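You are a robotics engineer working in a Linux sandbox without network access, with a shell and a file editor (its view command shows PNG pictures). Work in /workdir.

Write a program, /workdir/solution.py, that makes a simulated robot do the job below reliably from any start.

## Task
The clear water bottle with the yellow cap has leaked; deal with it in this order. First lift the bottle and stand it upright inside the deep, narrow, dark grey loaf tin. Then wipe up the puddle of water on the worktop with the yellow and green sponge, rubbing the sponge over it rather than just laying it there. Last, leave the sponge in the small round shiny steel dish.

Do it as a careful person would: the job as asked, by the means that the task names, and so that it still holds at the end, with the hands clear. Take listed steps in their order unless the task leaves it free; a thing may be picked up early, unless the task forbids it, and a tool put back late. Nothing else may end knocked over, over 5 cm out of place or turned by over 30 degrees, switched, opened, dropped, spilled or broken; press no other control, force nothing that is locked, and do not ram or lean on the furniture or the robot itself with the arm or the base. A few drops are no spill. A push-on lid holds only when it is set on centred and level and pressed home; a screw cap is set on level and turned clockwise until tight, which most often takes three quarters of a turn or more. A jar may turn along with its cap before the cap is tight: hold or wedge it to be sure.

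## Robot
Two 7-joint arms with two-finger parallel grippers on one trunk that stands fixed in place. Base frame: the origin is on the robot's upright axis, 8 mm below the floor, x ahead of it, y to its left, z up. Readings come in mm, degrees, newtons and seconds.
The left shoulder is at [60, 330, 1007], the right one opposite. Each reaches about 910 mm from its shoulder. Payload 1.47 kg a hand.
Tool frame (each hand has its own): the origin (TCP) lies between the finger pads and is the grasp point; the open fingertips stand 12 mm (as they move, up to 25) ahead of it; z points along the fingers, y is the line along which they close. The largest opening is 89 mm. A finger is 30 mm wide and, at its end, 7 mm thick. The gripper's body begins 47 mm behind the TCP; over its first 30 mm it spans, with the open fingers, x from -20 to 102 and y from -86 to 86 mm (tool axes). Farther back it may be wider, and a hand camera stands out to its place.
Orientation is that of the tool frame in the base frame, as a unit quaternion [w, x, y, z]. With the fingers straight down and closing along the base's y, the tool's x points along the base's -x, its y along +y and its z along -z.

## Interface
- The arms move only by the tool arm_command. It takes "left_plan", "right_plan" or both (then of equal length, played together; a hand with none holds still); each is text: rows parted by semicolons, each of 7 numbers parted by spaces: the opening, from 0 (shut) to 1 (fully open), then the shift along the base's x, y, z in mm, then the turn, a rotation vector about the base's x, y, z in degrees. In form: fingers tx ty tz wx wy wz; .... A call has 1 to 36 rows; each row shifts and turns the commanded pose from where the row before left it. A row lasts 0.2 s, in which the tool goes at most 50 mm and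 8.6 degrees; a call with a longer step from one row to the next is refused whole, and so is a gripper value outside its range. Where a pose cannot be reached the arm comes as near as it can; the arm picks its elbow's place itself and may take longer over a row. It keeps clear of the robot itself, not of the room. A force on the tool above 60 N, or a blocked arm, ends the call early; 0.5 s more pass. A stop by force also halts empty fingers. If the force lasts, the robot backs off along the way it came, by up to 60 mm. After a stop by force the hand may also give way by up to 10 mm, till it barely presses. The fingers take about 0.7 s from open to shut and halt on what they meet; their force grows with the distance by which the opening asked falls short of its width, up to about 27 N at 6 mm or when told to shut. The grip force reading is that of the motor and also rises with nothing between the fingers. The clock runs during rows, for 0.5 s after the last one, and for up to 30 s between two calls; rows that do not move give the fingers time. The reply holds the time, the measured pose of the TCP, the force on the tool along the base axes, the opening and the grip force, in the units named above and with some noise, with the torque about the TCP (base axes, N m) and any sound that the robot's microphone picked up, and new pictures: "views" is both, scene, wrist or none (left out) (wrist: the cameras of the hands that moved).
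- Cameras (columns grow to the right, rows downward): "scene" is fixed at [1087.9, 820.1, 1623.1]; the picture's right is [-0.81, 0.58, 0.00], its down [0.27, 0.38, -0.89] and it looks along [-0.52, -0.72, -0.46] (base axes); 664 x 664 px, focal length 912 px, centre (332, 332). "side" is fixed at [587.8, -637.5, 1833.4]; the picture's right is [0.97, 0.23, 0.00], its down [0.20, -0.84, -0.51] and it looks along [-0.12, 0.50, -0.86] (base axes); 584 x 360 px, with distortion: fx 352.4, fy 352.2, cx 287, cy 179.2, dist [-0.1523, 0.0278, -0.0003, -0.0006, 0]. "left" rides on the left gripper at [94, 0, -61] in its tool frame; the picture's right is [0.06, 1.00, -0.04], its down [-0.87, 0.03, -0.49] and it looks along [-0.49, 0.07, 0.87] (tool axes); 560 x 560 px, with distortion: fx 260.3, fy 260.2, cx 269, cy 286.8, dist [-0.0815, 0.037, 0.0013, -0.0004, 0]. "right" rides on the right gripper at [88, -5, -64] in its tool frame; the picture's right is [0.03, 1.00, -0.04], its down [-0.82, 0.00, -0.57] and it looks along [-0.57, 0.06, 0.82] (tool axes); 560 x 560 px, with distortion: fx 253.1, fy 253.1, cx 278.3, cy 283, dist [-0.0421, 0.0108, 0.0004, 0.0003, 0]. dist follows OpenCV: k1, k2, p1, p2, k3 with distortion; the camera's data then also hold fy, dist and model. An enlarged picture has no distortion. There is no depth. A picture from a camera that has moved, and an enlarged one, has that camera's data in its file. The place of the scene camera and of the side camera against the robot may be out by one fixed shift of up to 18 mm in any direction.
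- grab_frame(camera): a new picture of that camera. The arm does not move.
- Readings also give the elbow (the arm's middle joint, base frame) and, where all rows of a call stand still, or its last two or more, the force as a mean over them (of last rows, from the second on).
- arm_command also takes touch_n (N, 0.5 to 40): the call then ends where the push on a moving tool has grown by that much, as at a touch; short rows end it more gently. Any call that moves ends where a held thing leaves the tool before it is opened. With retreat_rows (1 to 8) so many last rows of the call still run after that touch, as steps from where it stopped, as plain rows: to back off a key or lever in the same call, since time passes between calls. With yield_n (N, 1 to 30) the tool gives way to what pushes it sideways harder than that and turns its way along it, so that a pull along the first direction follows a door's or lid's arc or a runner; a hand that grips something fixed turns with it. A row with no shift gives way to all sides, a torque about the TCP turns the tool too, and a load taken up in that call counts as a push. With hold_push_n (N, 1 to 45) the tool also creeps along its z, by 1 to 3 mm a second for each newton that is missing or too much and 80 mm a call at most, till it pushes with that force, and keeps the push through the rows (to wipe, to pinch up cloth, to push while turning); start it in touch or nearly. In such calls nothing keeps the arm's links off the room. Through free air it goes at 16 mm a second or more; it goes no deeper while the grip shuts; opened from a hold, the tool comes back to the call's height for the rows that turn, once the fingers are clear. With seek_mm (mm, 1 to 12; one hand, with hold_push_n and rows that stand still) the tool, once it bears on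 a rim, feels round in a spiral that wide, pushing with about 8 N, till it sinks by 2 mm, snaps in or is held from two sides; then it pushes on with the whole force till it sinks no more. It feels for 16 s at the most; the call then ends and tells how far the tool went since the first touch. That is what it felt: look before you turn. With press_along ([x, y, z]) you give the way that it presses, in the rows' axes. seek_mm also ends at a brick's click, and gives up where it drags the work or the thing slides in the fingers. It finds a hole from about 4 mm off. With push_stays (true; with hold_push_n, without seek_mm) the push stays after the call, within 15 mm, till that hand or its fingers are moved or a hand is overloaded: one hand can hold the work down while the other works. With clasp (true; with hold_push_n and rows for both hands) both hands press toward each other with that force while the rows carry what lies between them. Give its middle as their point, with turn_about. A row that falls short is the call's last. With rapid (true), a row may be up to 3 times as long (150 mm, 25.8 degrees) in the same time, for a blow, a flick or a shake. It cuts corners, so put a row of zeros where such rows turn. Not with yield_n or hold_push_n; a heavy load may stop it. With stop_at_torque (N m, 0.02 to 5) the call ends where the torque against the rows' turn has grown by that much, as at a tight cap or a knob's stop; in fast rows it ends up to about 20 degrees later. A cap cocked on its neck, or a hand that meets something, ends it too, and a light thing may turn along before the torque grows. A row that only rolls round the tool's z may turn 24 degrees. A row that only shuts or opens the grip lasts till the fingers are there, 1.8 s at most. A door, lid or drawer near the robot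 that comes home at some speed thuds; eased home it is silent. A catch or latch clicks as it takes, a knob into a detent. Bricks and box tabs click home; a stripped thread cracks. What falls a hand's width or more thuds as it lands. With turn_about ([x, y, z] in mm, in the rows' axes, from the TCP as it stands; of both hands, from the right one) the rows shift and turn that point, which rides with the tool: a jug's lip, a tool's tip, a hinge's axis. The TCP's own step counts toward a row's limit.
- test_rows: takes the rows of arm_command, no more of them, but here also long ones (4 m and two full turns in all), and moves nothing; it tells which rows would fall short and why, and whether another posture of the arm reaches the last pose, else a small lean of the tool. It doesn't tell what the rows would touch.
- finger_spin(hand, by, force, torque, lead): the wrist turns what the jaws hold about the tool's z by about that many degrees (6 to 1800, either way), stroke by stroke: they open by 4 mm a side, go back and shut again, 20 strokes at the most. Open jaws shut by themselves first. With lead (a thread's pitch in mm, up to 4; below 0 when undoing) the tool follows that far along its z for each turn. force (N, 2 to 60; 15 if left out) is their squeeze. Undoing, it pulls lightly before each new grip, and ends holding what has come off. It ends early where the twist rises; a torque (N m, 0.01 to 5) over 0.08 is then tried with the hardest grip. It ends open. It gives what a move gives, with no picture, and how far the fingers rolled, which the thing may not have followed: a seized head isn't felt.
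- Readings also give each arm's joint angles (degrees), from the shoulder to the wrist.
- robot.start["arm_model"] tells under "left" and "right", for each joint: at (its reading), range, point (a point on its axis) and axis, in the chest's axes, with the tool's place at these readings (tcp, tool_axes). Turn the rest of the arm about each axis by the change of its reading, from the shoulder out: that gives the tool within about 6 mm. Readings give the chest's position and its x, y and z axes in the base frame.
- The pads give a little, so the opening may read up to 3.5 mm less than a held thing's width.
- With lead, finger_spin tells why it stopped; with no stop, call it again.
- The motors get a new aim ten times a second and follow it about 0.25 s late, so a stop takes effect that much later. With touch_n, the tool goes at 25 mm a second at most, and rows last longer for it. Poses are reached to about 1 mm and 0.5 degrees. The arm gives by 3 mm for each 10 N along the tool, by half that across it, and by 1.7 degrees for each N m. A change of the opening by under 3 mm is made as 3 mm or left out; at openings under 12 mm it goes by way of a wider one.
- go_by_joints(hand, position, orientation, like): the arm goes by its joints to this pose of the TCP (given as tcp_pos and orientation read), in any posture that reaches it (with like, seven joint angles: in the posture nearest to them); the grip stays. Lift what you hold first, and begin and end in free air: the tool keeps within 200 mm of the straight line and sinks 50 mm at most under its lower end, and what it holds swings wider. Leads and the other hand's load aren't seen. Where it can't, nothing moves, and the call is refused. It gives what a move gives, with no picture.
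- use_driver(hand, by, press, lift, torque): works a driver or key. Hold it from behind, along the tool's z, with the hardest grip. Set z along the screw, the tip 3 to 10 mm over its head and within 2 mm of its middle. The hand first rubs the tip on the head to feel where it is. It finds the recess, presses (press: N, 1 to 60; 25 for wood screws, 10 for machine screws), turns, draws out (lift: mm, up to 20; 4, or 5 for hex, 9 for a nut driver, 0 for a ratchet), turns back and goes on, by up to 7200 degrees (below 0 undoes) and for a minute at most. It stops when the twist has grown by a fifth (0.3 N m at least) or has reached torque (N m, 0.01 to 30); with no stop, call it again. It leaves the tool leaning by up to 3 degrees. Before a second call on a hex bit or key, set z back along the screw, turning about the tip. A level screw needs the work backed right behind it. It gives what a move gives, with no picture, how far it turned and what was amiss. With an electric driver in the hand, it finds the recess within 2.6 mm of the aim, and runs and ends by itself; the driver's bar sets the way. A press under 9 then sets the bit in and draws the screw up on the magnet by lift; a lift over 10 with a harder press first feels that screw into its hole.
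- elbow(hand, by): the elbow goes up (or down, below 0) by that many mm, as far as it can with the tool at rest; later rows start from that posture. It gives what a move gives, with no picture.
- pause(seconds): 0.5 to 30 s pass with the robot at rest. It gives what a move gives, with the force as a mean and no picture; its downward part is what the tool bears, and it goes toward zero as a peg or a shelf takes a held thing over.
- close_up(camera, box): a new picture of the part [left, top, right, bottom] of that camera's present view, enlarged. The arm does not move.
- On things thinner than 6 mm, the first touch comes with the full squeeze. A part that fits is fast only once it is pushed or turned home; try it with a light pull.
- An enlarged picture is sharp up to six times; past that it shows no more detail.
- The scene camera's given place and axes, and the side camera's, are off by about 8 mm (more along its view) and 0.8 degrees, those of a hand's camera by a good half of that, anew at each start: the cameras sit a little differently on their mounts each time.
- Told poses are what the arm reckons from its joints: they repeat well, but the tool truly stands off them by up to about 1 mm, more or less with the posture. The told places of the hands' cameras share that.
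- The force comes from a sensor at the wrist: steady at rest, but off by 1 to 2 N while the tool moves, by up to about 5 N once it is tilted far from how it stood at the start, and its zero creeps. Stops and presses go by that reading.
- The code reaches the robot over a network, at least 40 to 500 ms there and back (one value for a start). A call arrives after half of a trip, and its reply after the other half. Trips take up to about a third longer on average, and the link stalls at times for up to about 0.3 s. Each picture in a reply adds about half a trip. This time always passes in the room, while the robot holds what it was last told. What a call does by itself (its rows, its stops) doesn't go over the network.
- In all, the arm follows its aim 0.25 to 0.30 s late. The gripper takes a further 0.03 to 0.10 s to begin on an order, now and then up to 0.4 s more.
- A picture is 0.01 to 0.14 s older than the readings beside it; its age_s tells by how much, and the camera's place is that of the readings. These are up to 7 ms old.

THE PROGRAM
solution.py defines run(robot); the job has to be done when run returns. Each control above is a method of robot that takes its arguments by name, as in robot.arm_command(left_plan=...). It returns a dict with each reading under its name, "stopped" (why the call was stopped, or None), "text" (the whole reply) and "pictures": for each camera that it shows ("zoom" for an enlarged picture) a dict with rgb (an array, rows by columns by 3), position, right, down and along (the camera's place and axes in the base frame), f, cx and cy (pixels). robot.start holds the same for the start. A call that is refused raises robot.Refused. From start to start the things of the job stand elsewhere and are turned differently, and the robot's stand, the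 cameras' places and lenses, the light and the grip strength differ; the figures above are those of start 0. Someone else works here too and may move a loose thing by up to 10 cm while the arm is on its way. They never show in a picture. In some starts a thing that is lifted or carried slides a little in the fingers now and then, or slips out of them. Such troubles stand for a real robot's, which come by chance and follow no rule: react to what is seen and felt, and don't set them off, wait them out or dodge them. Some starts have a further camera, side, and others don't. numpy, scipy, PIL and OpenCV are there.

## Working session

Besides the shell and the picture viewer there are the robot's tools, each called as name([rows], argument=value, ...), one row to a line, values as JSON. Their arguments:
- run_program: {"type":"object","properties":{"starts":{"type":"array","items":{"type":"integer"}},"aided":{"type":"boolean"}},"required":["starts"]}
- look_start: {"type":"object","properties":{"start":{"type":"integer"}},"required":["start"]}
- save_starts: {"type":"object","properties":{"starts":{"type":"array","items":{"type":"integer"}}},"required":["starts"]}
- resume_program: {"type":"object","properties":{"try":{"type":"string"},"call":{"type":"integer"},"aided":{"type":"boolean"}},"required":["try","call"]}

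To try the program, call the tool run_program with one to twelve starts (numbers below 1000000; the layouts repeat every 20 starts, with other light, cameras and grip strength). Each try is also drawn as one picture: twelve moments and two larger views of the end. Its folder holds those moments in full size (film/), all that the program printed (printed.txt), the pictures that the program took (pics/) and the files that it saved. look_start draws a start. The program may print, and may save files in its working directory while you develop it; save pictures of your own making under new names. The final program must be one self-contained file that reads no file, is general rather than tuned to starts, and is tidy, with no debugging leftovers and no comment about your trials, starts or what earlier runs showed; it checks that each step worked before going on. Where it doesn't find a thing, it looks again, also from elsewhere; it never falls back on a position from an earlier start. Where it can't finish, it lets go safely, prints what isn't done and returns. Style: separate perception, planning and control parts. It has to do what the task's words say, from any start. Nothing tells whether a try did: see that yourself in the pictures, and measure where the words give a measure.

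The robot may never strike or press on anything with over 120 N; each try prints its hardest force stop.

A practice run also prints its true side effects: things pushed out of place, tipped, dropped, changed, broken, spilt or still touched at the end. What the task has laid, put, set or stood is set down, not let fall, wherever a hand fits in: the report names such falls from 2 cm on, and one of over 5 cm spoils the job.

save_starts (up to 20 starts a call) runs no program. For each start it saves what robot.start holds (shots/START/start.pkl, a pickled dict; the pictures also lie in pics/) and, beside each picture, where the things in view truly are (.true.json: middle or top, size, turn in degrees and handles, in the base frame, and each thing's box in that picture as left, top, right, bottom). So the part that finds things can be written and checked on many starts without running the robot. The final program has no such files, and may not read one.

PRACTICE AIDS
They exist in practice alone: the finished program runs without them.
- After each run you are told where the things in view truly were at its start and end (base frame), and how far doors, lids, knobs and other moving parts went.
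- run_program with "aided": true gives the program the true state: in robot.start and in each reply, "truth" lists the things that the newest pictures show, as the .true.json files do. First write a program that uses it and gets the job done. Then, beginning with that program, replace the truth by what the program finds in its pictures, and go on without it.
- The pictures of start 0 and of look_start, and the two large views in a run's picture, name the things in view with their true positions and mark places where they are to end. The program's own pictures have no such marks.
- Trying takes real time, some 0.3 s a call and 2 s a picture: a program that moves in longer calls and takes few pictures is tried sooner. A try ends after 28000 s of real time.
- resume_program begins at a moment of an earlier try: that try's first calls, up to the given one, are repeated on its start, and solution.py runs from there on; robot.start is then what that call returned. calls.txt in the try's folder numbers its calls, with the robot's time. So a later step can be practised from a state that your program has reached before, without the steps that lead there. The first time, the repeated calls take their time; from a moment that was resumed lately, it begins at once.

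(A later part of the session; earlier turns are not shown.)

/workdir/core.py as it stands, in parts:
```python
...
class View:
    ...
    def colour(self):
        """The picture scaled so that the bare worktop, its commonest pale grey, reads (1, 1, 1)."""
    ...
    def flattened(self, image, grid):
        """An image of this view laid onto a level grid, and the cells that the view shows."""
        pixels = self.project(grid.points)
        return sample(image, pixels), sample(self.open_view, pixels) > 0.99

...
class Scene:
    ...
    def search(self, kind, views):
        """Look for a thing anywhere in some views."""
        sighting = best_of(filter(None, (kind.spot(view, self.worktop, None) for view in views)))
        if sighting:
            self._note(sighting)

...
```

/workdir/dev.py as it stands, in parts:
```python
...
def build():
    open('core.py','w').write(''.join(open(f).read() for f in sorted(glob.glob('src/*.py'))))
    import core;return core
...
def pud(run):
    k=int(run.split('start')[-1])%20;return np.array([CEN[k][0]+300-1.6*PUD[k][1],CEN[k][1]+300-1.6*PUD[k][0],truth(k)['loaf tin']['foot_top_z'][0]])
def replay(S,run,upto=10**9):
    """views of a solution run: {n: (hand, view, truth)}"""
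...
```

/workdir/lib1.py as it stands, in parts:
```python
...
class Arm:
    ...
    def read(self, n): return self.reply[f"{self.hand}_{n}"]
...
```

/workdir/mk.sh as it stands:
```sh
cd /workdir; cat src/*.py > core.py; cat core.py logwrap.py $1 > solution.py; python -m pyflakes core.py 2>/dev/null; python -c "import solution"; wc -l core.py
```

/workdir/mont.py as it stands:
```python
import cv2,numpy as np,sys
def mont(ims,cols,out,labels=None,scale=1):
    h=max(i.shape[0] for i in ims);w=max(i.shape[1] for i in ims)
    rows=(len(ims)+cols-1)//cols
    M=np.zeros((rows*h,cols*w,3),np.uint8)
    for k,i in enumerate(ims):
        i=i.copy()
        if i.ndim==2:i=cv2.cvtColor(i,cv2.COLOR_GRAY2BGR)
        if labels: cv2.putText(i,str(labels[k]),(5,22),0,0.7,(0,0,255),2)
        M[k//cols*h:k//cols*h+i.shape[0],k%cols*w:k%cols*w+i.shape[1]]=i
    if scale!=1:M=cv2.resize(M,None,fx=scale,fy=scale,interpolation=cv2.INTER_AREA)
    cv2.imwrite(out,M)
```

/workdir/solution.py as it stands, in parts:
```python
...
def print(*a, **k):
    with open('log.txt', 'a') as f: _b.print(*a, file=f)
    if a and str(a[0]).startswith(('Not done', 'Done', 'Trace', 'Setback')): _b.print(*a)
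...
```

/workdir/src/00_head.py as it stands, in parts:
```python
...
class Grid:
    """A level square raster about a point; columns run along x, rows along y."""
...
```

View /workdir/v/a.png

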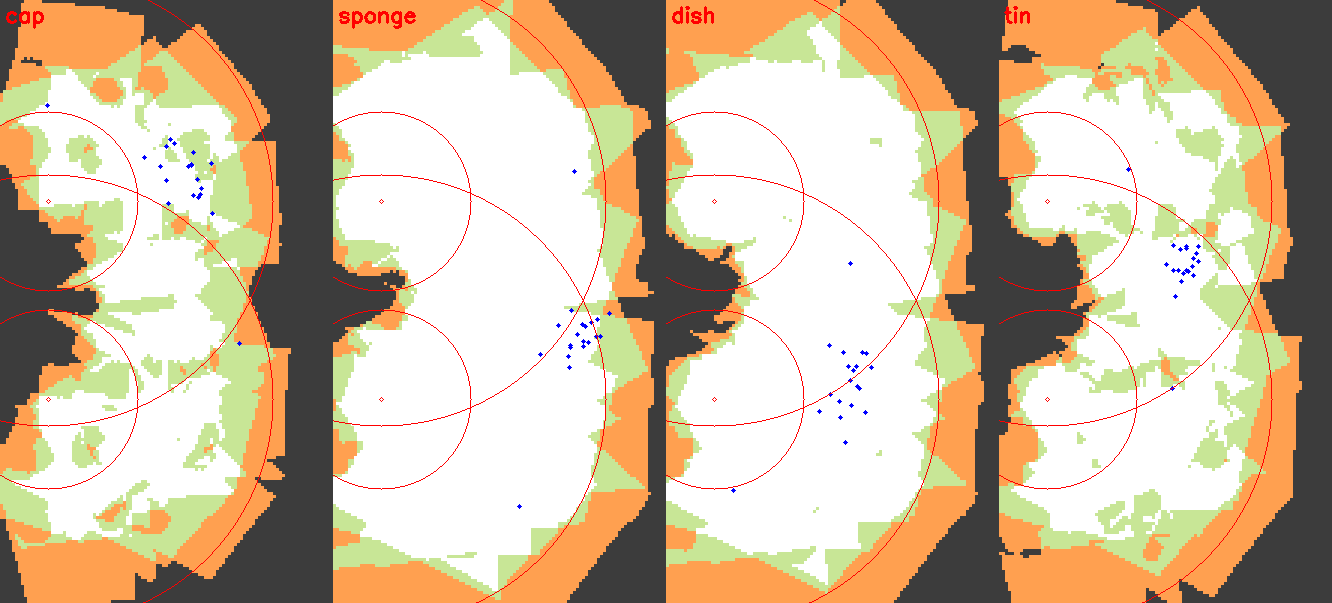

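run_program(starts=[304,308,319,307,310,300,311,309,315,316], aided=true)

```text
start 304: the program ran to its end; ended at 302 s after 96 calls; force stops 0; side effects: none; picture: runs/017_start304/film.png
truly, at the start (base frame, mm): water bottle middle [698.0, 146.0, 1019.0], turned 158.0 degrees; loaf tin middle [479.0, 294.0, 954.0], turned -121.0 degrees; sponge middle [523.0, 689.0, 937.0]; steel parts dish middle [124.0, 634.0, 937.0], turned -116.0 degrees; cross screwdriver middle [516.0, 564.0, 936.0], turned 14.0 degrees; enamel broiler pan middle [313.0, 818.0, 932.0], turned -40.0 degrees; black test probe middle [705.0, 554.0, 929.0], turned -108.0 degrees; spare battery pack middle [654.0, 782.0, 986.0], turned -48.0 degrees
truly, at the end (base frame, mm): water bottle middle [480.0, 295.0, 1019.0], turned 174.0 degrees; loaf tin middle [479.0, 294.0, 954.0], turned -121.0 degrees; sponge middle [124.0, 632.0, 941.0]; steel parts dish middle [124.0, 634.0, 937.0], turned -116.0 degrees; lid middle [480.0, 295.0, 1110.0], turned 174.0 degrees; cross screwdriver middle [516.0, 564.0, 936.0], turned 14.0 degrees
truly, parts that move: multimeter dial turns from 0 (shut) to 120 (open) degrees: 0 at the start, 0 to 0 on the way, 0 at the end; tool drawer slides from 0 (shut) to 400 (open) mm: 0 at the start, 0 to 0 on the way, 0 at the end; spares drawer slides from 0 (shut) to 400 (open) mm: 0 at the start, 0 to 0 on the way, 0 at the end
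Done.

start 308: the program ran to its end; ended at 279 s after 100 calls; force stops 0; side effects: none; picture: runs/017_start308/film.png
truly, at the start (base frame, mm): water bottle middle [59.0, -648.0, 1007.0], turned 0.0 degrees; loaf tin middle [331.0, -436.0, 940.0], turned -20.0 degrees; sponge middle [706.0, -430.0, 921.0]; steel parts dish middle [514.0, -123.0, 921.0], turned 35.0 degrees; lid middle [59.0, -648.0, 1103.0], turned 0.0 degrees
truly, at the end (base frame, mm): water bottle middle [331.0, -435.0, 1007.0], turned 75.0 degrees; loaf tin middle [331.0, -436.0, 940.0], turned -20.0 degrees; sponge middle [511.0, -122.0, 925.0]; steel parts dish middle [514.0, -123.0, 921.0], turned 35.0 degrees; lid middle [331.0, -435.0, 1103.0], turned 75.0 degrees; oven temperature sensor middle [420.0, -579.0, 911.0], turned -140.0 degrees; cross screwdriver middle [564.0, -427.0, 921.0], turned -74.0 degrees; black lead plug middle [540.0, -695.0, 951.0], turned -128.0 degrees; red lead plug middle [519.0, -722.0, 951.0], turned -128.0 degrees; new thermal fuse middle [307.0, -749.0, 911.0], turned -107.0 degrees
truly, parts that move: multimeter dial turns from 0 (shut) to 120 (open) degrees: 0 at the start, 0 to 0 on the way, 0 at the end; spares drawer slides from 0 (shut) to 400 (open) mm: 0 at the start, 0 to 0 on the way, 0 at the end; spare pack release button turns from 0 (shut) to 14 (open) degrees: -0 at the start, -0 to -0 on the way, -0 at the end
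Done.

start 319: the program ran to its end; ended at 276 s after 90 calls; force stops 0; side effects: none; picture: runs/017_start319/film.png
truly, at the start (base frame, mm): water bottle middle [380.0, -476.0, 1015.0], turned -11.0 degrees; loaf tin middle [481.0, -181.0, 949.0], turned 169.0 degrees; sponge middle [695.0, 34.0, 931.0]; steel parts dish middle [507.0, 223.0, 931.0], turned -62.0 degrees; lid middle [380.0, -476.0, 1108.0], turned -11.0 degrees
truly, at the end (base frame, mm): water bottle middle [482.0, -179.0, 1015.0], turned 34.0 degrees; loaf tin middle [481.0, -181.0, 949.0], turned 169.0 degrees; sponge middle [507.0, 225.0, 935.0]; steel parts dish middle [507.0, 223.0, 931.0], turned -62.0 degrees; lid middle [482.0, -179.0, 1107.0], turned 34.0 degrees; baking tray middle [467.0, -509.0, 925.0], turned -97.0 degrees
truly, parts that move: multimeter dial turns from 0 (shut) to 120 (open) degrees: 0 at the start, 0 to 0 on the way, 0 at the end; spare pack release button turns from 0 (shut) to 14 (open) degrees: -0 at the start, -0 to -0 on the way, -0 at the end
Done.

start 307: the program ran to its end; ended at 283 s after 101 calls; force stops 0; side effects: none; picture: runs/017_start307/film.png
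truly, at the start (base frame, mm): water bottle middle [435.0, -446.0, 1015.0], turned 117.0 degrees; loaf tin middle [514.0, -90.0, 951.0], turned 8.0 degrees; sponge middle [750.0, 140.0, 935.0]; steel parts dish middle [478.0, 337.0, 934.0], turned -29.0 degrees; lid middle [435.0, -446.0, 1105.0], turned 117.0 degrees
truly, at the end (base frame, mm): water bottle middle [514.0, -87.0, 1015.0], turned 163.0 degrees; loaf tin middle [514.0, -90.0, 951.0], turned 8.0 degrees; sponge middle [477.0, 339.0, 939.0]; steel parts dish middle [478.0, 337.0, 934.0], turned -29.0 degrees; baking tray middle [517.0, -391.0, 927.0], turned -89.0 degrees
truly, parts that move: tool drawer slides from 0 (shut) to 400 (open) mm: 0 at the start, 0 to 0 on the way, 0 at the end; multimeter dial turns from 0 (shut) to 120 (open) degrees: 0 at the start, 0 to 0 on the way, 0 at the end; spares drawer slides from 0 (shut) to 400 (open) mm: 0 at the start, 0 to 0 on the way, 0 at the end
Done.

start 310: the program ran to its end; ended at 281 s after 98 calls; force stops 0; side effects: none; picture: runs/017_start310/film.png
truly, at the start (base frame, mm): water bottle middle [455.0, -399.0, 1013.0], turned -142.0 degrees; loaf tin middle [526.0, -179.0, 947.0], turned -8.0 degrees; sponge middle [820.0, 45.0, 930.0]; steel parts dish middle [446.0, 151.0, 930.0], turned -163.0 degrees; lid middle [455.0, -399.0, 1104.0], turned -142.0 degrees
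truly, at the end (base frame, mm): water bottle middle [527.0, -178.0, 1012.0], turned -112.0 degrees; loaf tin middle [526.0, -179.0, 947.0], turned -8.0 degrees; sponge middle [448.0, 150.0, 934.0]; steel parts dish middle [446.0, 151.0, 930.0], turned -163.0 degrees; baking tray middle [499.0, -482.0, 923.0], turned -92.0 degrees; lid middle [527.0, -178.0, 1104.0], turned -112.0 degrees
truly, parts that move: multimeter dial turns from 0 (shut) to 120 (open) degrees: 0 at the start, 0 to 0 on the way, 0 at the end; spare pack release button turns from 0 (shut) to 14 (open) degrees: -0 at the start, -0 to -0 on the way, -0 at the end
Done.

start 300: the program ran to its end; ended at 312 s after 99 calls; force stops 0; side effects: none; picture: runs/017_start300/film.png
truly, at the start (base frame, mm): water bottle middle [544.0, -491.0, 1021.0], turned 51.0 degrees; loaf tin middle [559.0, -154.0, 956.0], turned -1.0 degrees; sponge middle [743.0, 88.0, 939.0]; steel parts dish middle [569.0, 178.0, 938.0], turned 178.0 degrees
truly, at the end (base frame, mm): water bottle middle [560.0, -155.0, 1020.0], turned 81.0 degrees; loaf tin middle [559.0, -154.0, 956.0], turned -1.0 degrees; sponge middle [567.0, 178.0, 943.0]; steel parts dish middle [569.0, 178.0, 938.0], turned 178.0 degrees; baking tray middle [533.0, -473.0, 932.0], turned -95.0 degrees; lid middle [560.0, -155.0, 1112.0], turned 81.0 degrees
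truly, parts that move: multimeter dial turns from 0 (shut) to 120 (open) degrees: 0 at the start, 0 to 0 on the way, 0 at the end
Done.

start 311: the program ran to its end; ended at 276 s after 97 calls; force stops 0; side effects: none; picture: runs/017_start311/film.png
truly, at the start (base frame, mm): water bottle middle [538.0, -449.0, 1006.0], turned 149.0 degrees; loaf tin middle [498.0, -100.0, 943.0], turned -6.0 degrees; sponge middle [778.0, 121.0, 927.0]; steel parts dish middle [565.0, 374.0, 926.0], turned -81.0 degrees; lid middle [538.0, -449.0, 1095.0], turned 149.0 degrees
truly, at the end (base frame, mm): water bottle middle [493.0, -102.0, 1006.0], turned -166.0 degrees; loaf tin middle [498.0, -100.0, 943.0], turned -6.0 degrees; sponge middle [564.0, 373.0, 931.0]; steel parts dish middle [565.0, 374.0, 926.0], turned -81.0 degrees; baking tray middle [482.0, -431.0, 919.0], turned -95.0 degrees; lid middle [493.0, -102.0, 1095.0], turned -166.0 degrees
truly, parts that move: tool drawer slides from 0 (shut) to 400 (open) mm: 0 at the start, 0 to 0 on the way, 0 at the end; multimeter dial turns from 0 (shut) to 120 (open) degrees: 0 at the start, 0 to 0 on the way, 0 at the end; spare pack release button turns from 0 (shut) to 14 (open) degrees: -0 at the start, -0 to -0 on the way, -0 at the end; spares drawer slides from 0 (shut) to 400 (open) mm: 0 at the start, 0 to 0 on the way, 0 at the end
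Done.

start 309: the program ran to its end; ended at 265 s after 88 calls; force stops 0; side effects: none; picture: runs/017_start309/film.png
truly, at the start (base frame, mm): water bottle middle [461.0, -322.0, 1017.0], turned -46.0 degrees; loaf tin middle [533.0, -96.0, 949.0], turned 19.0 degrees; sponge middle [736.0, 138.0, 931.0]; steel parts dish middle [524.0, 234.0, 930.0], turned 4.0 degrees; lid middle [461.0, -322.0, 1113.0], turned -46.0 degrees
truly, at the end (base frame, mm): water bottle middle [533.0, -94.0, 1017.0], turned -16.0 degrees; loaf tin middle [533.0, -96.0, 949.0], turned 19.0 degrees; sponge middle [523.0, 235.0, 935.0]; steel parts dish middle [524.0, 234.0, 930.0], turned 4.0 degrees; baking tray middle [548.0, -413.0, 924.0], turned -87.0 degrees
truly, parts that move: multimeter dial turns from 0 (shut) to 120 (open) degrees: 0 at the start, 0 to 0 on the way, 0 at the end; spares drawer slides from 0 (shut) to 400 (open) mm: 0 at the start, 0 to 0 on the way, 0 at the end
Done.

start 315: the program ran to its end; ended at 292 s after 92 calls; force stops 0; side effects: none; picture: runs/017_start315/film.png
truly, at the start (base frame, mm): water bottle middle [605.0, -454.0, 1018.0], turned -167.0 degrees; loaf tin middle [548.0, -81.0, 952.0], turned -12.0 degrees; sponge middle [686.0, 188.0, 934.0]; steel parts dish middle [449.0, 315.0, 933.0], turned 73.0 degrees; lid middle [605.0, -454.0, 1112.0], turned -167.0 degrees
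truly, at the end (base frame, mm): water bottle middle [549.0, -79.0, 1018.0], turned -122.0 degrees; loaf tin middle [548.0, -81.0, 952.0], turned -12.0 degrees; sponge middle [448.0, 316.0, 938.0]; steel parts dish middle [449.0, 315.0, 933.0], turned 73.0 degrees; baking tray middle [587.0, -382.0, 926.0], turned -85.0 degrees
truly, parts that move: multimeter dial turns from 0 (shut) to 120 (open) degrees: 0 at the start, 0 to 0 on the way, 0 at the end; spare pack release button turns from 0 (shut) to 14 (open) degrees: -0 at the start, -0 to -0 on the way, -0 at the end
Done.

start 316: the program ran to its end; ended at 274 s after 88 calls; force stops 0; side effects: none; picture: runs/017_start316/film.png
truly, at the start (base frame, mm): water bottle middle [569.0, -353.0, 1004.0], turned 93.0 degrees; loaf tin middle [487.0, -12.0, 939.0], turned 6.0 degrees; sponge middle [688.0, 225.0, 922.0]; steel parts dish middle [497.0, 474.0, 922.0], turned -68.0 degrees; lid middle [569.0, -353.0, 1095.0], turned 93.0 degrees; baking tray middle [532.0, -359.0, 915.0], turned -87.0 degrees; oven temperature sensor middle [676.0, -129.0, 912.0], turned -87.0 degrees
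truly, at the end (base frame, mm): water bottle middle [488.0, -11.0, 1004.0], turned 123.0 degrees; loaf tin middle [487.0, -12.0, 939.0], turned 6.0 degrees; sponge middle [495.0, 474.0, 926.0]; steel parts dish middle [497.0, 474.0, 922.0], turned -68.0 degrees; baking tray middle [532.0, -359.0, 915.0], turned -87.0 degrees
truly, parts that move: multimeter dial turns from 0 (shut) to 120 (open) degrees: 0 at the start, 0 to 0 on the way, 0 at the end; spare pack release button turns from 0 (shut) to 14 (open) degrees: -0 at the start, -0 to -0 on the way, -0 at the end
Done.
```

```bash
cd /workdir && export OMP_NUM_THREADS=1 OPENBLAS_NUM_THREADS=1 && cat t_reach.py t_film.py; python t_reach.py 017; rm -f v/a.png; python t_film.py 017; ls -la v/a.png; cat dev.py
```

```text
from dev import *
import collections
S=build();keys=collections.Counter();X=[]
for run in sorted(sum([glob.glob('runs/'+a+'*') for a in sys.argv[1:]],[])):
    if not os.path.exists(run+'/rec.pkl'): continue
    rec=pickle.load(open(run+'/rec.pkl','rb'));st=rec[0][3];R={h:S.Reach(st,h) for h in('left','right')};last=st;j4=999;miss=[];msg=[]
    for n,name,k,r in rec[1:]:
        if name!='arm_command': continue
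        h='left' if 'left_plan' in k else 'right';rows=np.array([[float(x) for x in a.split()] for a in k[h+'_plan'].split(';')])
        e=np.linalg.norm(np.array(last[h+'_tcp_pos'])+rows[:,1:4].sum(0)-r[h+'_tcp_pos']);last=r;J=r[h+'_joint angles'];j4=min(j4,J[3])
        q=mkpose(S,r,h);sl=R[h].upper_arm+R[h].forearm-np.linalg.norm(R[h].elbow_and_wrist(q)[1]-R[h].shoulder);X.append((J[3],sl))
        if not r['stopped'] and 'hold_push_n' not in k: miss.append((round(e),n))
        for a in r:
            if not a.startswith(('left_','right_','chest')): keys[a]+=1
            if 'reach' in a or 'clear' in a: msg.append((n,r[a][:90]))
    if j4<50 or max(miss)[0]>3 or msg: print(run[5:],j4,sorted(miss)[-3:],msg[:1])
print(keys);X=np.array(X)
for lo in (-5,15,25,35,40,45,50,55,60,70): 
    m=(X[:,0]>=lo)&(X[:,0]<lo+5+5*(lo<30))
    if m.any(): print(lo,m.sum(),X[m,1].min().round(),X[m,1].max().round())
from dev import *
S=build();ims=[];lab=[]
for run in sorted(sum([glob.glob('runs/'+a+'*') for a in sys.argv[1:]],[])):
    L=open(run+'/log.txt').read().split('\n')
    a=[int(L[i-1].split()[1]) for i,l in enumerate(L) if 'wet_share' in l]
    if not a: continue
    v=replay(S,run,a[-1])[a[-1]][1];g=S.Grid(pud(run),90.,1.0)
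    flat,shown=v.flattened(v.log_colour,g)
    b=cv2.GaussianBlur(flat[...,1:].mean(2)-flat[...,0],(0,0),2);d=cv2.GaussianBlur(flat.mean(2),(0,0),1)
    d=d-cv2.medianBlur(np.clip(d*200+200,0,255).astype(np.uint8),41)/200.+1
    im=np.hstack([np.clip(128+b*2500,0,255),np.clip(128+d*2000,0,255)]).astype(np.uint8)
    ims.append(cv2.cvtColor(im,cv2.COLOR_GRAY2BGR));lab.append(run.split('start')[-1])
mont(ims,4,'v/a.png',lab)
017_start300 55.5 [(4, 57), (4, 58), (4, 80)] []
017_start304 65.5 [(3, 55), (4, 54), (4, 77)] []
017_start307 75.1 [(3, 57), (3, 58), (4, 81)] []
017_start308 70.7 [(3, 60), (3, 81), (4, 59)] []
017_start309 68.4 [(3, 47), (4, 46), (4, 69)] []
017_start310 51.9 [(3, 56), (3, 79), (4, 57)] []
017_start315 65.3 [(4, 50), (4, 51), (4, 72)] []
017_start316 51.5 [(3, 48), (4, 47), (4, 68)] []
017_start319 43.9 [(4, 47), (4, 48), (4, 70)] []
Counter({'stopped': 681, 'time': 681, 'truth': 681, 'pictures': 681, "left joints allow a turn about the tool's z of": 451, "right joints allow a turn about the tool's z of": 230, 'stopped in row 31 (right hand)': 6, 'stopped in row 5 (left hand)': 5, 'stopped in row 17 (left hand)': 5, 'stopped in row 30 (right hand)': 3, 'stopped in row 16 (left hand)': 2, 'stopped in row 6 (left hand)': 2, 'stopped in row 18 (left hand)': 2, 'stopped in row 4 (left hand)': 2, 'stopped in row 29 (left hand)': 1, 'stopped in row 5 (right hand)': 1, 'stopped in row 17 (right hand)': 1})
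40 1 12.0 12.0
45 3 16.0 19.0
50 12 19.0 25.0
55 10 25.0 32.0
60 6 34.0 40.0
70 16 55.0 65.0
-rw-r--r-- 1 agent agent 719800 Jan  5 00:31 v/a.png
import cv2,numpy as np,pickle,json,glob
from mont import mont
def start(s): return pickle.load(open(f'shots/{s}/start.pkl','rb'))
def truth(s):
    T={}
    for f in glob.glob(f'shots/{s}/pics/*.true.json'):
        for t in json.load(open(f))['things']: T.setdefault(t['name'],t)
    return T
def project(p,P):
    R=np.array([p['right'],p['down'],p['along']],float)
    q=(np.asarray(P,float)-np.asarray(p['position']))@R.T
    z=np.maximum(q[...,2],1e-3)
    x=q[...,0]/z;y=q[...,1]/z
    k1,k2,p1,p2,k3=p['dist'] if p.get('dist') is not None else (0,)*5
    r=np.minimum(x*x+y*y,3.5);g=1+r*(k1+r*(k2+r*k3))
    u=x*g+2*p1*x*y+p2*(r+2*x*x);v=y*g+p1*(r+2*y*y)+2*p2*x*y
    return np.stack([p['f']*u+p['cx'],p.get('fy',p['f'])*v+p['cy']],-1)
def ortho(p,c,half,z,res=1.0):
    a=np.arange(-half,half,res)
    X,Y=np.meshgrid(c[0]-a,c[1]-a,indexing='ij')
    uv=project(p,np.stack([X,Y,np.full_like(X,z)],-1)).astype(np.float32)
    return cv2.remap(p['rgb'],uv[...,0],uv[...,1],cv2.INTER_LINEAR)[...,::-1]
import os
from scipy.spatial.transform import Rotation
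def load(run):
    """[(n, cam, pic, reply, truth)] for a run"""
    rec=pickle.load(open(run+'/rec.pkl','rb'))
    fs=sorted(glob.glob(run+'/pics/*.png'));out=[];T={};used=set();last={}
    for n,name,k,r in rec:
        last={**last,**r};r={**last,"pictures":r.get("pictures")};T=dict(T);T.update({t['name']:t for t in r.get('truth') or []})
        for cam,p in (r.get('pictures') or {}).items():
            f=next((f for f in fs if f not in used and f.endswith('_'+cam+'.png')),None)
            if f is None: continue
            used.add(f)
            j=json.load(open(f[:-3]+'json'));assert np.allclose(j['position'],p['position']),(f,n)
            p=dict(p);p['rgb']=cv2.imread(f)[...,::-1].copy();p['file']=f
            r=dict(r);r['pictures']=dict(r['pictures']);r['pictures'][cam]=p
            out.append((n,cam,p,r,T))
    return out
def toolpose(r,h):
    w,x,y,z=r[h+'_orientation'];return np.array(r[h+'_tcp_pos']),Rotation.from_quat([x,y,z,w]).as_matrix()
RUNS=sorted(glob.glob('runs/004_*')+glob.glob('runs/005_*'))
import importlib,sys
def build():
    open('core.py','w').write(''.join(open(f).read() for f in sorted(glob.glob('src/*.py'))))
    import core;return core
def mkpose(S,r,h):
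    w,x,y,z=r[h+'_orientation']
    yaw,roll,pitch=(Rotation.from_quat([x,y,z,w])*S.FLIP).as_euler('ZXY',degrees=True)
    return S.Pose(np.array(r[h+'_tcp_pos']),yaw,-pitch,roll)
np.set_printoptions(precision=1,suppress=True,linewidth=200)
os.environ['OMP_NUM_THREADS']='1'
def views(S,run):
    """calibrated views: [(n, hand, view, truth)]"""
    D=load(run);f=run+'/mounts.pkl';M={h:S.Mount() for h in('left','right')}
    if not os.path.exists(f):
        for n,h,p,r,T in D:
            if h in M and r[h+'_opening']>85 and r[h+'_tcp_pos'][2]>1150 and len(M[h].views)<8:
                M[h].learn(S.View(p,mkpose(S,r,h),r[h+'_opening'],M[h]))
        pickle.dump({h:(m.shift,m.turn) for h,m in M.items()},open(f,'wb'))
    for h,(s,t) in pickle.load(open(f,'rb')).items(): M[h].shift,M[h].turn=s,t
    out=[]
    for n,h,p,r,T in D:
        if h in M:
            q=mkpose(S,r,h);ld=None
            if 25<r[h+'_opening']<35: ld=q.to_tool(np.concatenate([q.p+S.circle(33)-[0,0,z] for z in(60,185)]+[q.p+S.circle(18)+[0,0,10]]))
            out.append((n,h,S.View(p,q,r[h+'_opening'],M[h],ld),T))
    return out
PUD=[(163,183),(174,178),(191,189),(167,189),(182,157),(190,166),(152,163),(180,176),(179,167),(166,190),(157,170),(188,196),(195,163),(164,191),(188,180),(174,160),(220,179),(157,168),(195,178),(191,167)]
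CEN=[(563,-21),(542,49),(546,35),(561,-37),(337,430),(467,87),(501,-32),(500,81),(404,-311),(529,36),(494,-47),(525,90),(520,48),(550,-13),(469,113),(508,78),(491,182),(553,13),(497,80),(491,-19)]
def pud(run):
    k=int(run.split('start')[-1])%20;return np.array([CEN[k][0]+300-1.6*PUD[k][1],CEN[k][1]+300-1.6*PUD[k][0],truth(k)['loaf tin']['foot_top_z'][0]])
def replay(S,run,upto=10**9):
    """views of a solution run: {n: (hand, view, truth)}"""
    M={h:S.Mount() for h in('left','right')};out={}
    for n,h,p,r,T in load(run):
        if h not in M or n>upto: continue
        q=mkpose(S,r,h);ld=None;o=r[h+'_opening']
        if 25<o<35: ld=q.to_tool(S.Bottle(q.p+[0,0,8]).body)
        if 36<o<55: ld=q.to_tool(S.Sponge(q.p-[0,0,34],q.yaw,S.SPONGE_SIZE).solid)
        v=S.View(p,q,o,M[h],ld)
        if o>87 and len(M[h].views)<7: M[h].learn(v)
        out[n if n else h]=(h,v,T)
    return out
def show(run,ns,cols=4,size=420):
    D={n:p for n,h,p,r,T in load(run) if h in('left','right')}
    ns=[n for n in (ns or D) if n in D]
    mont([cv2.resize(D[n]['rgb'][...,::-1],(size,size),interpolation=cv2.INTER_AREA) for n in ns],cols,'v/a.png',ns)
def shows(items,cols=4,size=420):
    ims=[];lab=[]
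    for run,ns in items:
        D={n:p for n,h,p,r,T in load('runs/'+run) if h in('left','right')}
        for n in ns:
            ims.append(cv2.resize(D[n]['rgb'][...,::-1],(size,size),interpolation=cv2.INTER_AREA));lab.append(run.split('start')[-1]+':'+str(n))
    mont(ims,cols,'v/a.png',lab)
def bare_replay(S,run,closed=()):
    """views of a run without rec.pkl; needs shots/<start>"""
    st=start(int(run.split('start')[-1]));M={h:S.Mount() for h in('left','right')};out={}
    for f in sorted(glob.glob(run+'/pics/*.png')):
        n,h=os.path.basename(f)[:-4].split('_');n=int(n)
        if h not in M: continue
        q=mkpose(S,st,h);p0=st['pictures'][h];A=np.array([p0[k] for k in('right','down','along')])@q.axes;c=q.to_tool(p0['position'])
        p=json.load(open(f[:-3]+'json'));p['rgb']=cv2.imread(f)[...,::-1].copy()
        R=Rotation.from_matrix(np.array([p[k] for k in('right','down','along')]).T@A)
        t=S.Pose.of(np.array(p['position'])-R.apply(c),R)
        v=S.View(p,t,88.8 if n not in closed else 42,M[h])
        if n not in closed and len(M[h].views)<7: M[h].learn(v)
        out[n if n else h]=v
    return out
```

View /workdir/v/a.png

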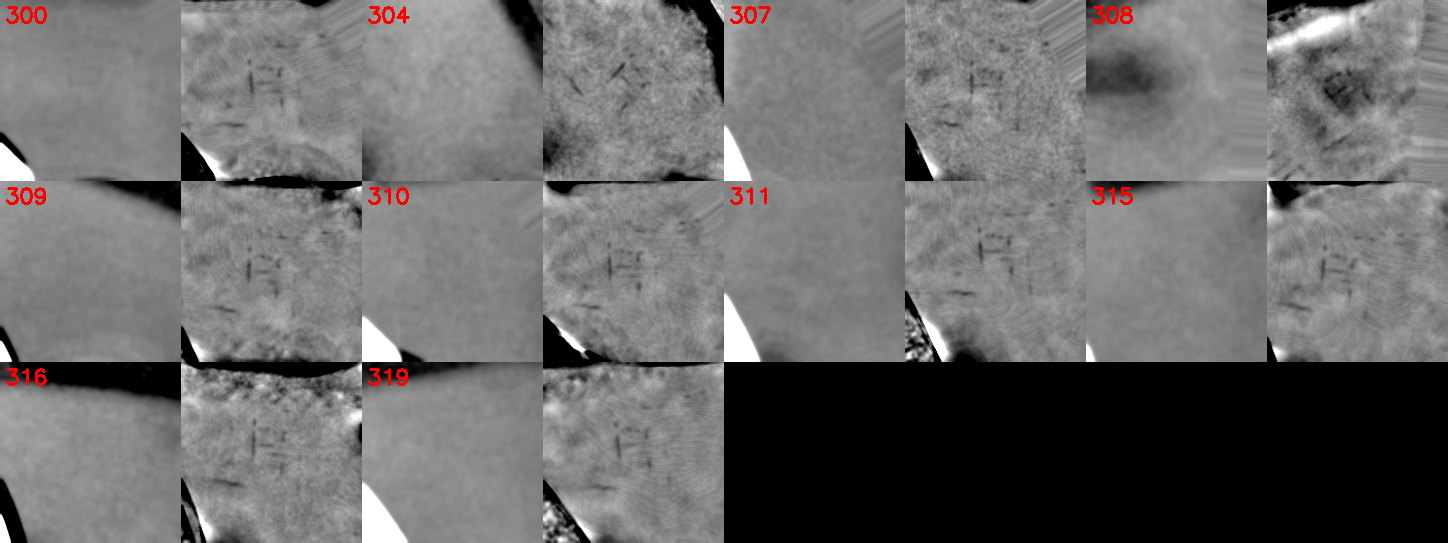

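```bash
cd /workdir && for r in runs/017_*; do echo $r; grep -E "search|wet_share|bottle_rise" $r/log.txt | cut -c1-120; done
```

```text
runs/017_start300
    search Bottle None [ 537.5 -470.4 1139.5] 0.0 [0. 0.] 1.02 merit 0.038
    search Tin None [ 563.4 -153.1  914. ] -1.6 1.01 merit 0.217
    search Sponge None None merit None
    search Puddle None [578.4  15.5 914. ] merit 0.044
    search Dish None [572.1 179.  914. ] 0.0 1.02 merit 0.189
    Job bottle_rise 98.24212212540283
    Job bottle_rise -0.45787787459721585
    search Sponge None None merit None
    search Sponge None [747.2  90.5 914.2] 84.09 [0. 0.] [94.18 63.54 31.98] merit 0.027
    Puddle wet_share 0.0
runs/017_start304
    search Bottle None None merit None
    search Tin None [481.  293.7 914. ] 58.75 1.0 merit 0.214
    search Sponge None None merit None
    search Puddle None [381.5 441.3 914. ] merit 0.012
    search Dish None None merit None
    search Bottle None None merit None
    search Sponge None [525.1 692.1 914.4] 46.09 [0. 0.] [92.78 64.19 32.02] merit 0.029
    search Dish None [126.7 637.9 914. ] 0.0 1.04 merit 0.041
    search Bottle None [ 692.1  142.3 1125.2] 0.0 [0. 0.] 1.01 merit 0.04
    Job bottle_rise 94.77243432102478
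    Job bottle_rise -0.5275656789754066
    Puddle wet_share 0.0
runs/017_start307
    search Bottle None [ 439.8 -431.4 1130.1] 0.0 [0. 0.] 1.02 merit 0.041
    search Tin None [514.4 -89.8 914. ] 8.0 0.98 merit 0.209
    search Sponge None None merit None
    search Puddle None [519.7  98.2 914. ] merit 0.057
    search Dish None [478.6 341.6 914. ] 0.0 1.02 merit 0.182
    Job bottle_rise 98.5396763021688
    Job bottle_rise -0.0603236978311088
    search Sponge None None merit None
    search Sponge None [751.1 140.7 914.4] 159.07 [0. 0.] [92.54 64.29 32.01] merit 0.03
    Puddle wet_share 0.0
runs/017_start308
    search Bottle None None merit None
    search Tin None [ 333.5 -432.1  914. ] 160.0 1.0 merit 0.213
    search Sponge None [ 703.8 -427.9  913. ] 141.88 [0. 0.] [90.06 62.61 31.95] merit 0.028
    search Puddle None [ 435.1 -296.   914. ] merit 0.013
    search Dish None [ 515.3 -123.7  914. ] 0.0 0.99 merit 0.237
    search Bottle None None merit None
    search Bottle None None merit None
    search Bottle None [  61.9 -649.1 1122.6] 0.0 [0. 0.] 1.02 merit 0.043
    Job bottle_rise 98.3833385925277
    Job bottle_rise -0.21666140747220197
    Puddle wet_share 0.0
runs/017_start309
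    search Bottle None [ 462.7 -320.  1125.6] 0.0 [0. 0.] 1.02 merit 0.04
    search Tin None [536.6 -97.6 914. ] 19.25 1.04 merit 0.209
    search Sponge None [737.1 139.9 913.6] 124.54 [0. 0.] [92.02 63.48 31.94] merit 0.029
    search Puddle None [528.   80.5 914. ] merit 0.031
    search Dish None [525.5 236.3 914. ] 0.0 1.01 merit 0.183
    Job bottle_rise 98.2521794991253
    Job bottle_rise -0.04782050087464995
    Puddle wet_share 0.0
runs/017_start310
    search Bottle None [ 452.7 -392.2 1118.8] 0.0 [0. 0.] 1.01 merit 0.042
    search Tin None [ 523.5 -176.7  914. ] 172.0 1.0 merit 0.192
    search Sponge None None merit None
    search Puddle None [527.3   5.8 914. ] merit 0.038
    search Dish None [448.9 140.9 914. ] 0.0 1.03 merit 0.078
    Job bottle_rise 96.94557009539903
    Job bottle_rise 0.14557009539907995
    search Sponge None None merit None
    search Sponge None [819.3  45.  913.3] 104.0 [0. 0.] [91.63 62.99 31.93] merit 0.029
    Puddle wet_share 0.0
runs/017_start311
    search Bottle None [ 534.6 -438.9 1114.4] 0.0 [0. 0.] 1.01 merit 0.038
    search Tin None [496.6 -99.1 914. ] 173.85 0.96 merit 0.278
    search Sponge None None merit None
    search Puddle None [519.7  78.2 914. ] merit 0.021
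    search Dish None [563.5 373.  914. ] 0.0 1.0 merit 0.169
    Job bottle_rise 94.80596731762807
    Job bottle_rise -0.6940326823719261
    search Sponge None None merit None
    search Sponge None [778.5 118.6 913. ] 99.82 [0. 0.] [91.46 62.09 31.86] merit 0.027
    Puddle wet_share 0.0
runs/017_start315
    search Bottle None None merit None
    search Tin None [547.4 -84.4 914. ] 167.4 1.02 merit 0.169
    search Sponge None [686.9 191.9 914. ] 58.86 [0. 0.] [92.3  63.63 32.03] merit 0.026
    search Puddle None [539.7 113.2 914. ] merit 0.017
    search Dish None [449.5 316.6 914. ] 0.0 1.02 merit 0.226
    search Bottle None [ 585.  -457.2 1139.4] 0.0 [0. 0.] 1.02 merit 0.038
    Job bottle_rise 97.53255693343704
    Job bottle_rise 0.7325569334368538
    Puddle wet_share 0.0
runs/017_start316
    search Bottle None [ 563.8 -347.6 1113. ] 0.0 [0. 0.] 1.01 merit 0.04
    search Tin None [482.5 -10.4 914. ] 5.0 0.98 merit 0.258
    search Sponge None [682.8 221.7 913.4] 82.16 [0. 0.] [92.   61.53 31.93] merit 0.026
    search Puddle None [506.1 133.5 914. ] merit 0.015
    search Dish None [498.  470.6 914. ] 0.0 0.99 merit 0.177
    Job bottle_rise 97.51196845155505
    Job bottle_rise 0.3119684515552308
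    Puddle wet_share 0.0
runs/017_start319
    search Bottle None [ 389.2 -452.4 1140.7] 0.0 [0. 0.] 1.02 merit 0.025
    search Tin None [ 485.3 -176.7  914. ] 168.75 0.99 merit 0.227
    search Sponge None [699.1  35.  913.5] 53.51 [0. 0.] [92.22 62.11 31.92] merit 0.025
    search Puddle None [537.6 -26.1 914. ] merit 0.024
    search Dish None [511.1 225.7 914. ] 0.0 1.01 merit 0.189
    Job bottle_rise 98.588835907967
    Job bottle_rise -0.3111640920330956
    Puddle wet_share 0.0
```

```bash
cd /workdir && export OMP_NUM_THREADS=1 OPENBLAS_NUM_THREADS=1 && grep -E "grab_frame|Puddle" runs/017_start308/log.txt | tail -22; rm -f v/a.png; python - <<'E'
from dev import *
S=build();run='runs/017_start308'
V=replay(S,run);g=S.Grid(pud(run),110.,0.8);ims=[];lab=[]
for n,(h,v,T) in V.items():
    flat,shown=v.flattened(v.colour.astype(np.float32),g)
    if shown[80:200,80:200].mean()>.7:
        ims.append(np.clip((flat[...,::-1]-.6)*450,0,255).astype(np.uint8));lab.append(n)
mont(ims,5,'v/a.png',lab)
E
```

```text
# 29 grab_frame right
# 32 grab_frame right
# 35 grab_frame right
# 37 grab_frame right
# 39 grab_frame right
# 43 grab_frame right
# 45 grab_frame right
    relocate Puddle True [ 431.  -297.4  914. ] merit 0.016
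# 47 grab_frame right
# 49 grab_frame right
# 51 grab_frame right
    relocate Puddle True [ 431.9 -297.1  907.7] merit 0.016
# 54 grab_frame right
# 58 grab_frame right
# 64 grab_frame right
# 84 grab_frame right
    Puddle wet_share 0.0
# 86 grab_frame right
# 89 grab_frame right
# 91 grab_frame right
# 96 grab_frame right
# 98 grab_frame right
```

View /workdir/v/a.png

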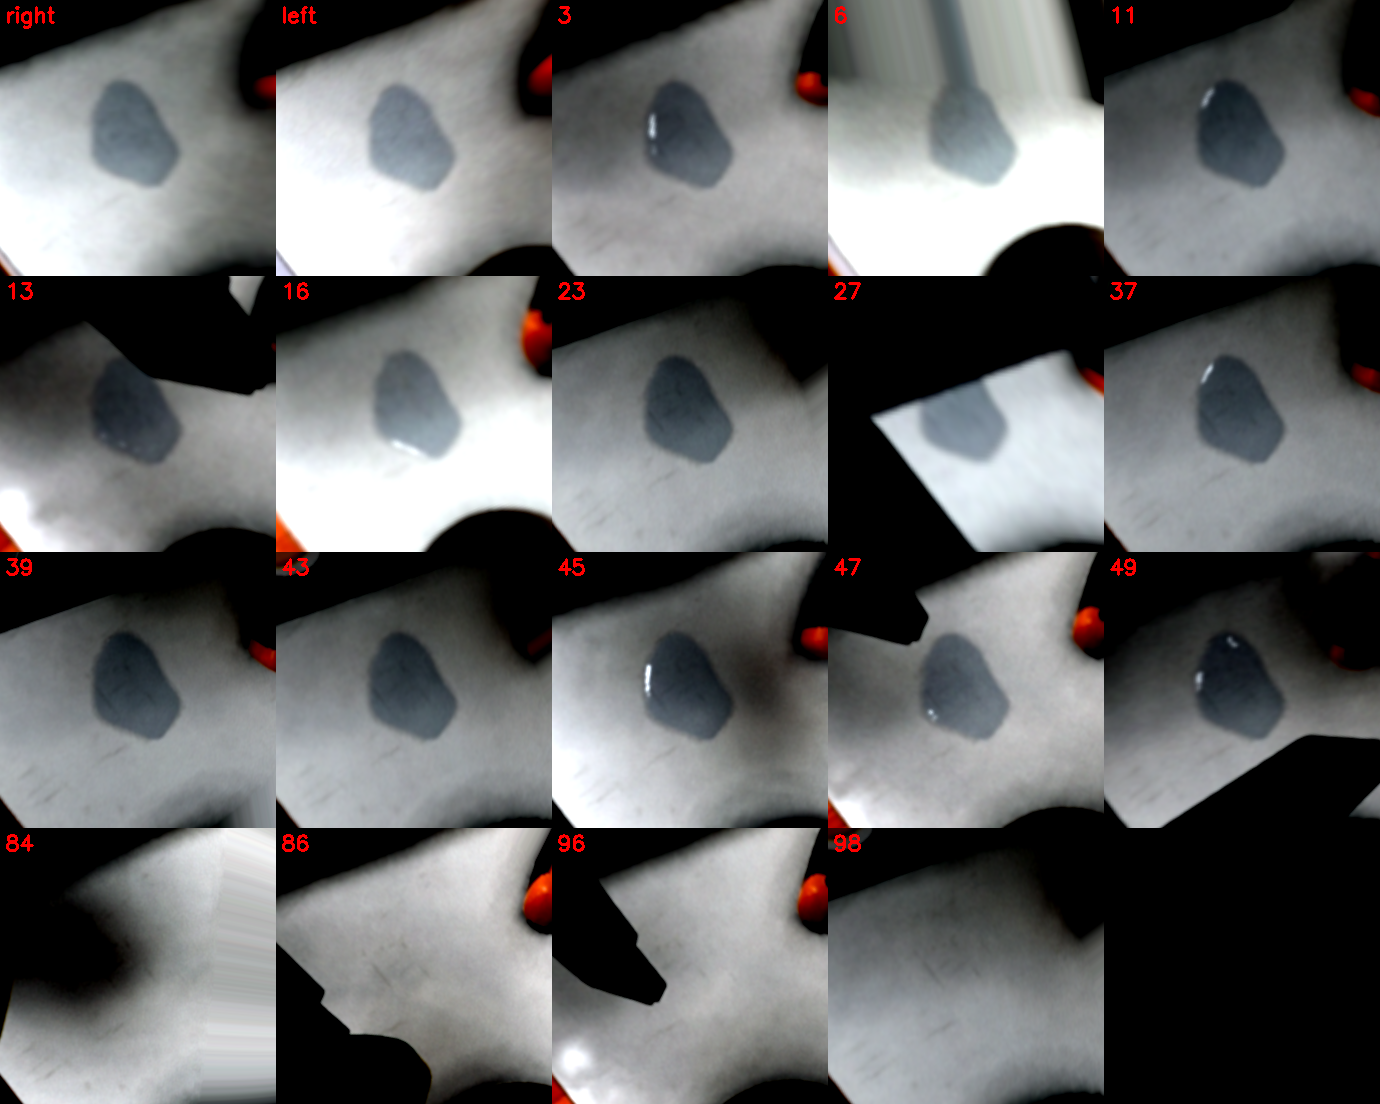

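```bash
cd /workdir && export OMP_NUM_THREADS=1 OPENBLAS_NUM_THREADS=1 && python - <<'E'
import glob,re
fs=sorted(glob.glob('src/*.py'))
for f in fs:
    s=open(f).read().strip('\n')
    open(f,'w').write(s+('\n' if f==fs[-1] else '\n\n\n'))
E
sh mk.sh && cp core.py solution.py && cp -r src src_v3
awk 'length>120{print FILENAME": "FNR}' solution.py
python - <<'E'
import re,ast,collections
s=open('/workdir/solution.py').read()
print('triple blanks',len(re.findall(r'\n\n\n\n',s)),'trailing',len(re.findall(r' +\n',s)))
t=ast.parse(s)
names=[n.name for n in ast.walk(t) if isinstance(n,(ast.FunctionDef,ast.ClassDef))]+re.findall(r'\b[A-Z][A-Z_]{2,}\b',s)
print('unused',[n for n in set(names) if len(re.findall(r'\b'+n+r'\b',s))<2])
print([l for l in s.split('\n') if re.search(r'truth|open\(|pickle|print\(|trial|debug|\bstart \d',l)])
print([l for l in s.split('\n') if '#' in l and '====' not in l])
E
python -m pycodestyle --max-line-length=120 solution.py 2>&1 | head
```

```text
1561 core.py
triple blanks 0 trailing 0
unused ['CHAIN_APPROX_NONE', 'BORDER_REPLICATE', '__contains__', 'RETR_EXTERNAL', 'BORDER_CONSTANT', 'INTER_LINEAR', '__getitem__', 'TCP', 'MORPH_ELLIPSE']
['                print(f"Setback: {setback}")', '        print("Not done: " + "; ".join(undone) if undone else "Done.")']
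['# Rough figures that the searches start from; the true ones are measured.', '# Where the cameras search: the angle outward from straight ahead of a shoulder, and the distance from it.', '# Geometry', '# Perception: hand cameras', '# Perception: the bottle and the sponge, by their colours', '# Perception: the tin and the dish, by their edges', '# Perception: the puddle', '# Perception: what is known of the scene', '# Planning', '# Control', '# The job', '    # ---- Moving about and looking', '    # ---- Letting go', '    # ---- The bottle', '    # ---- The sponge', '    # ---- The whole']
python3.13: No module named pycodestyle
```

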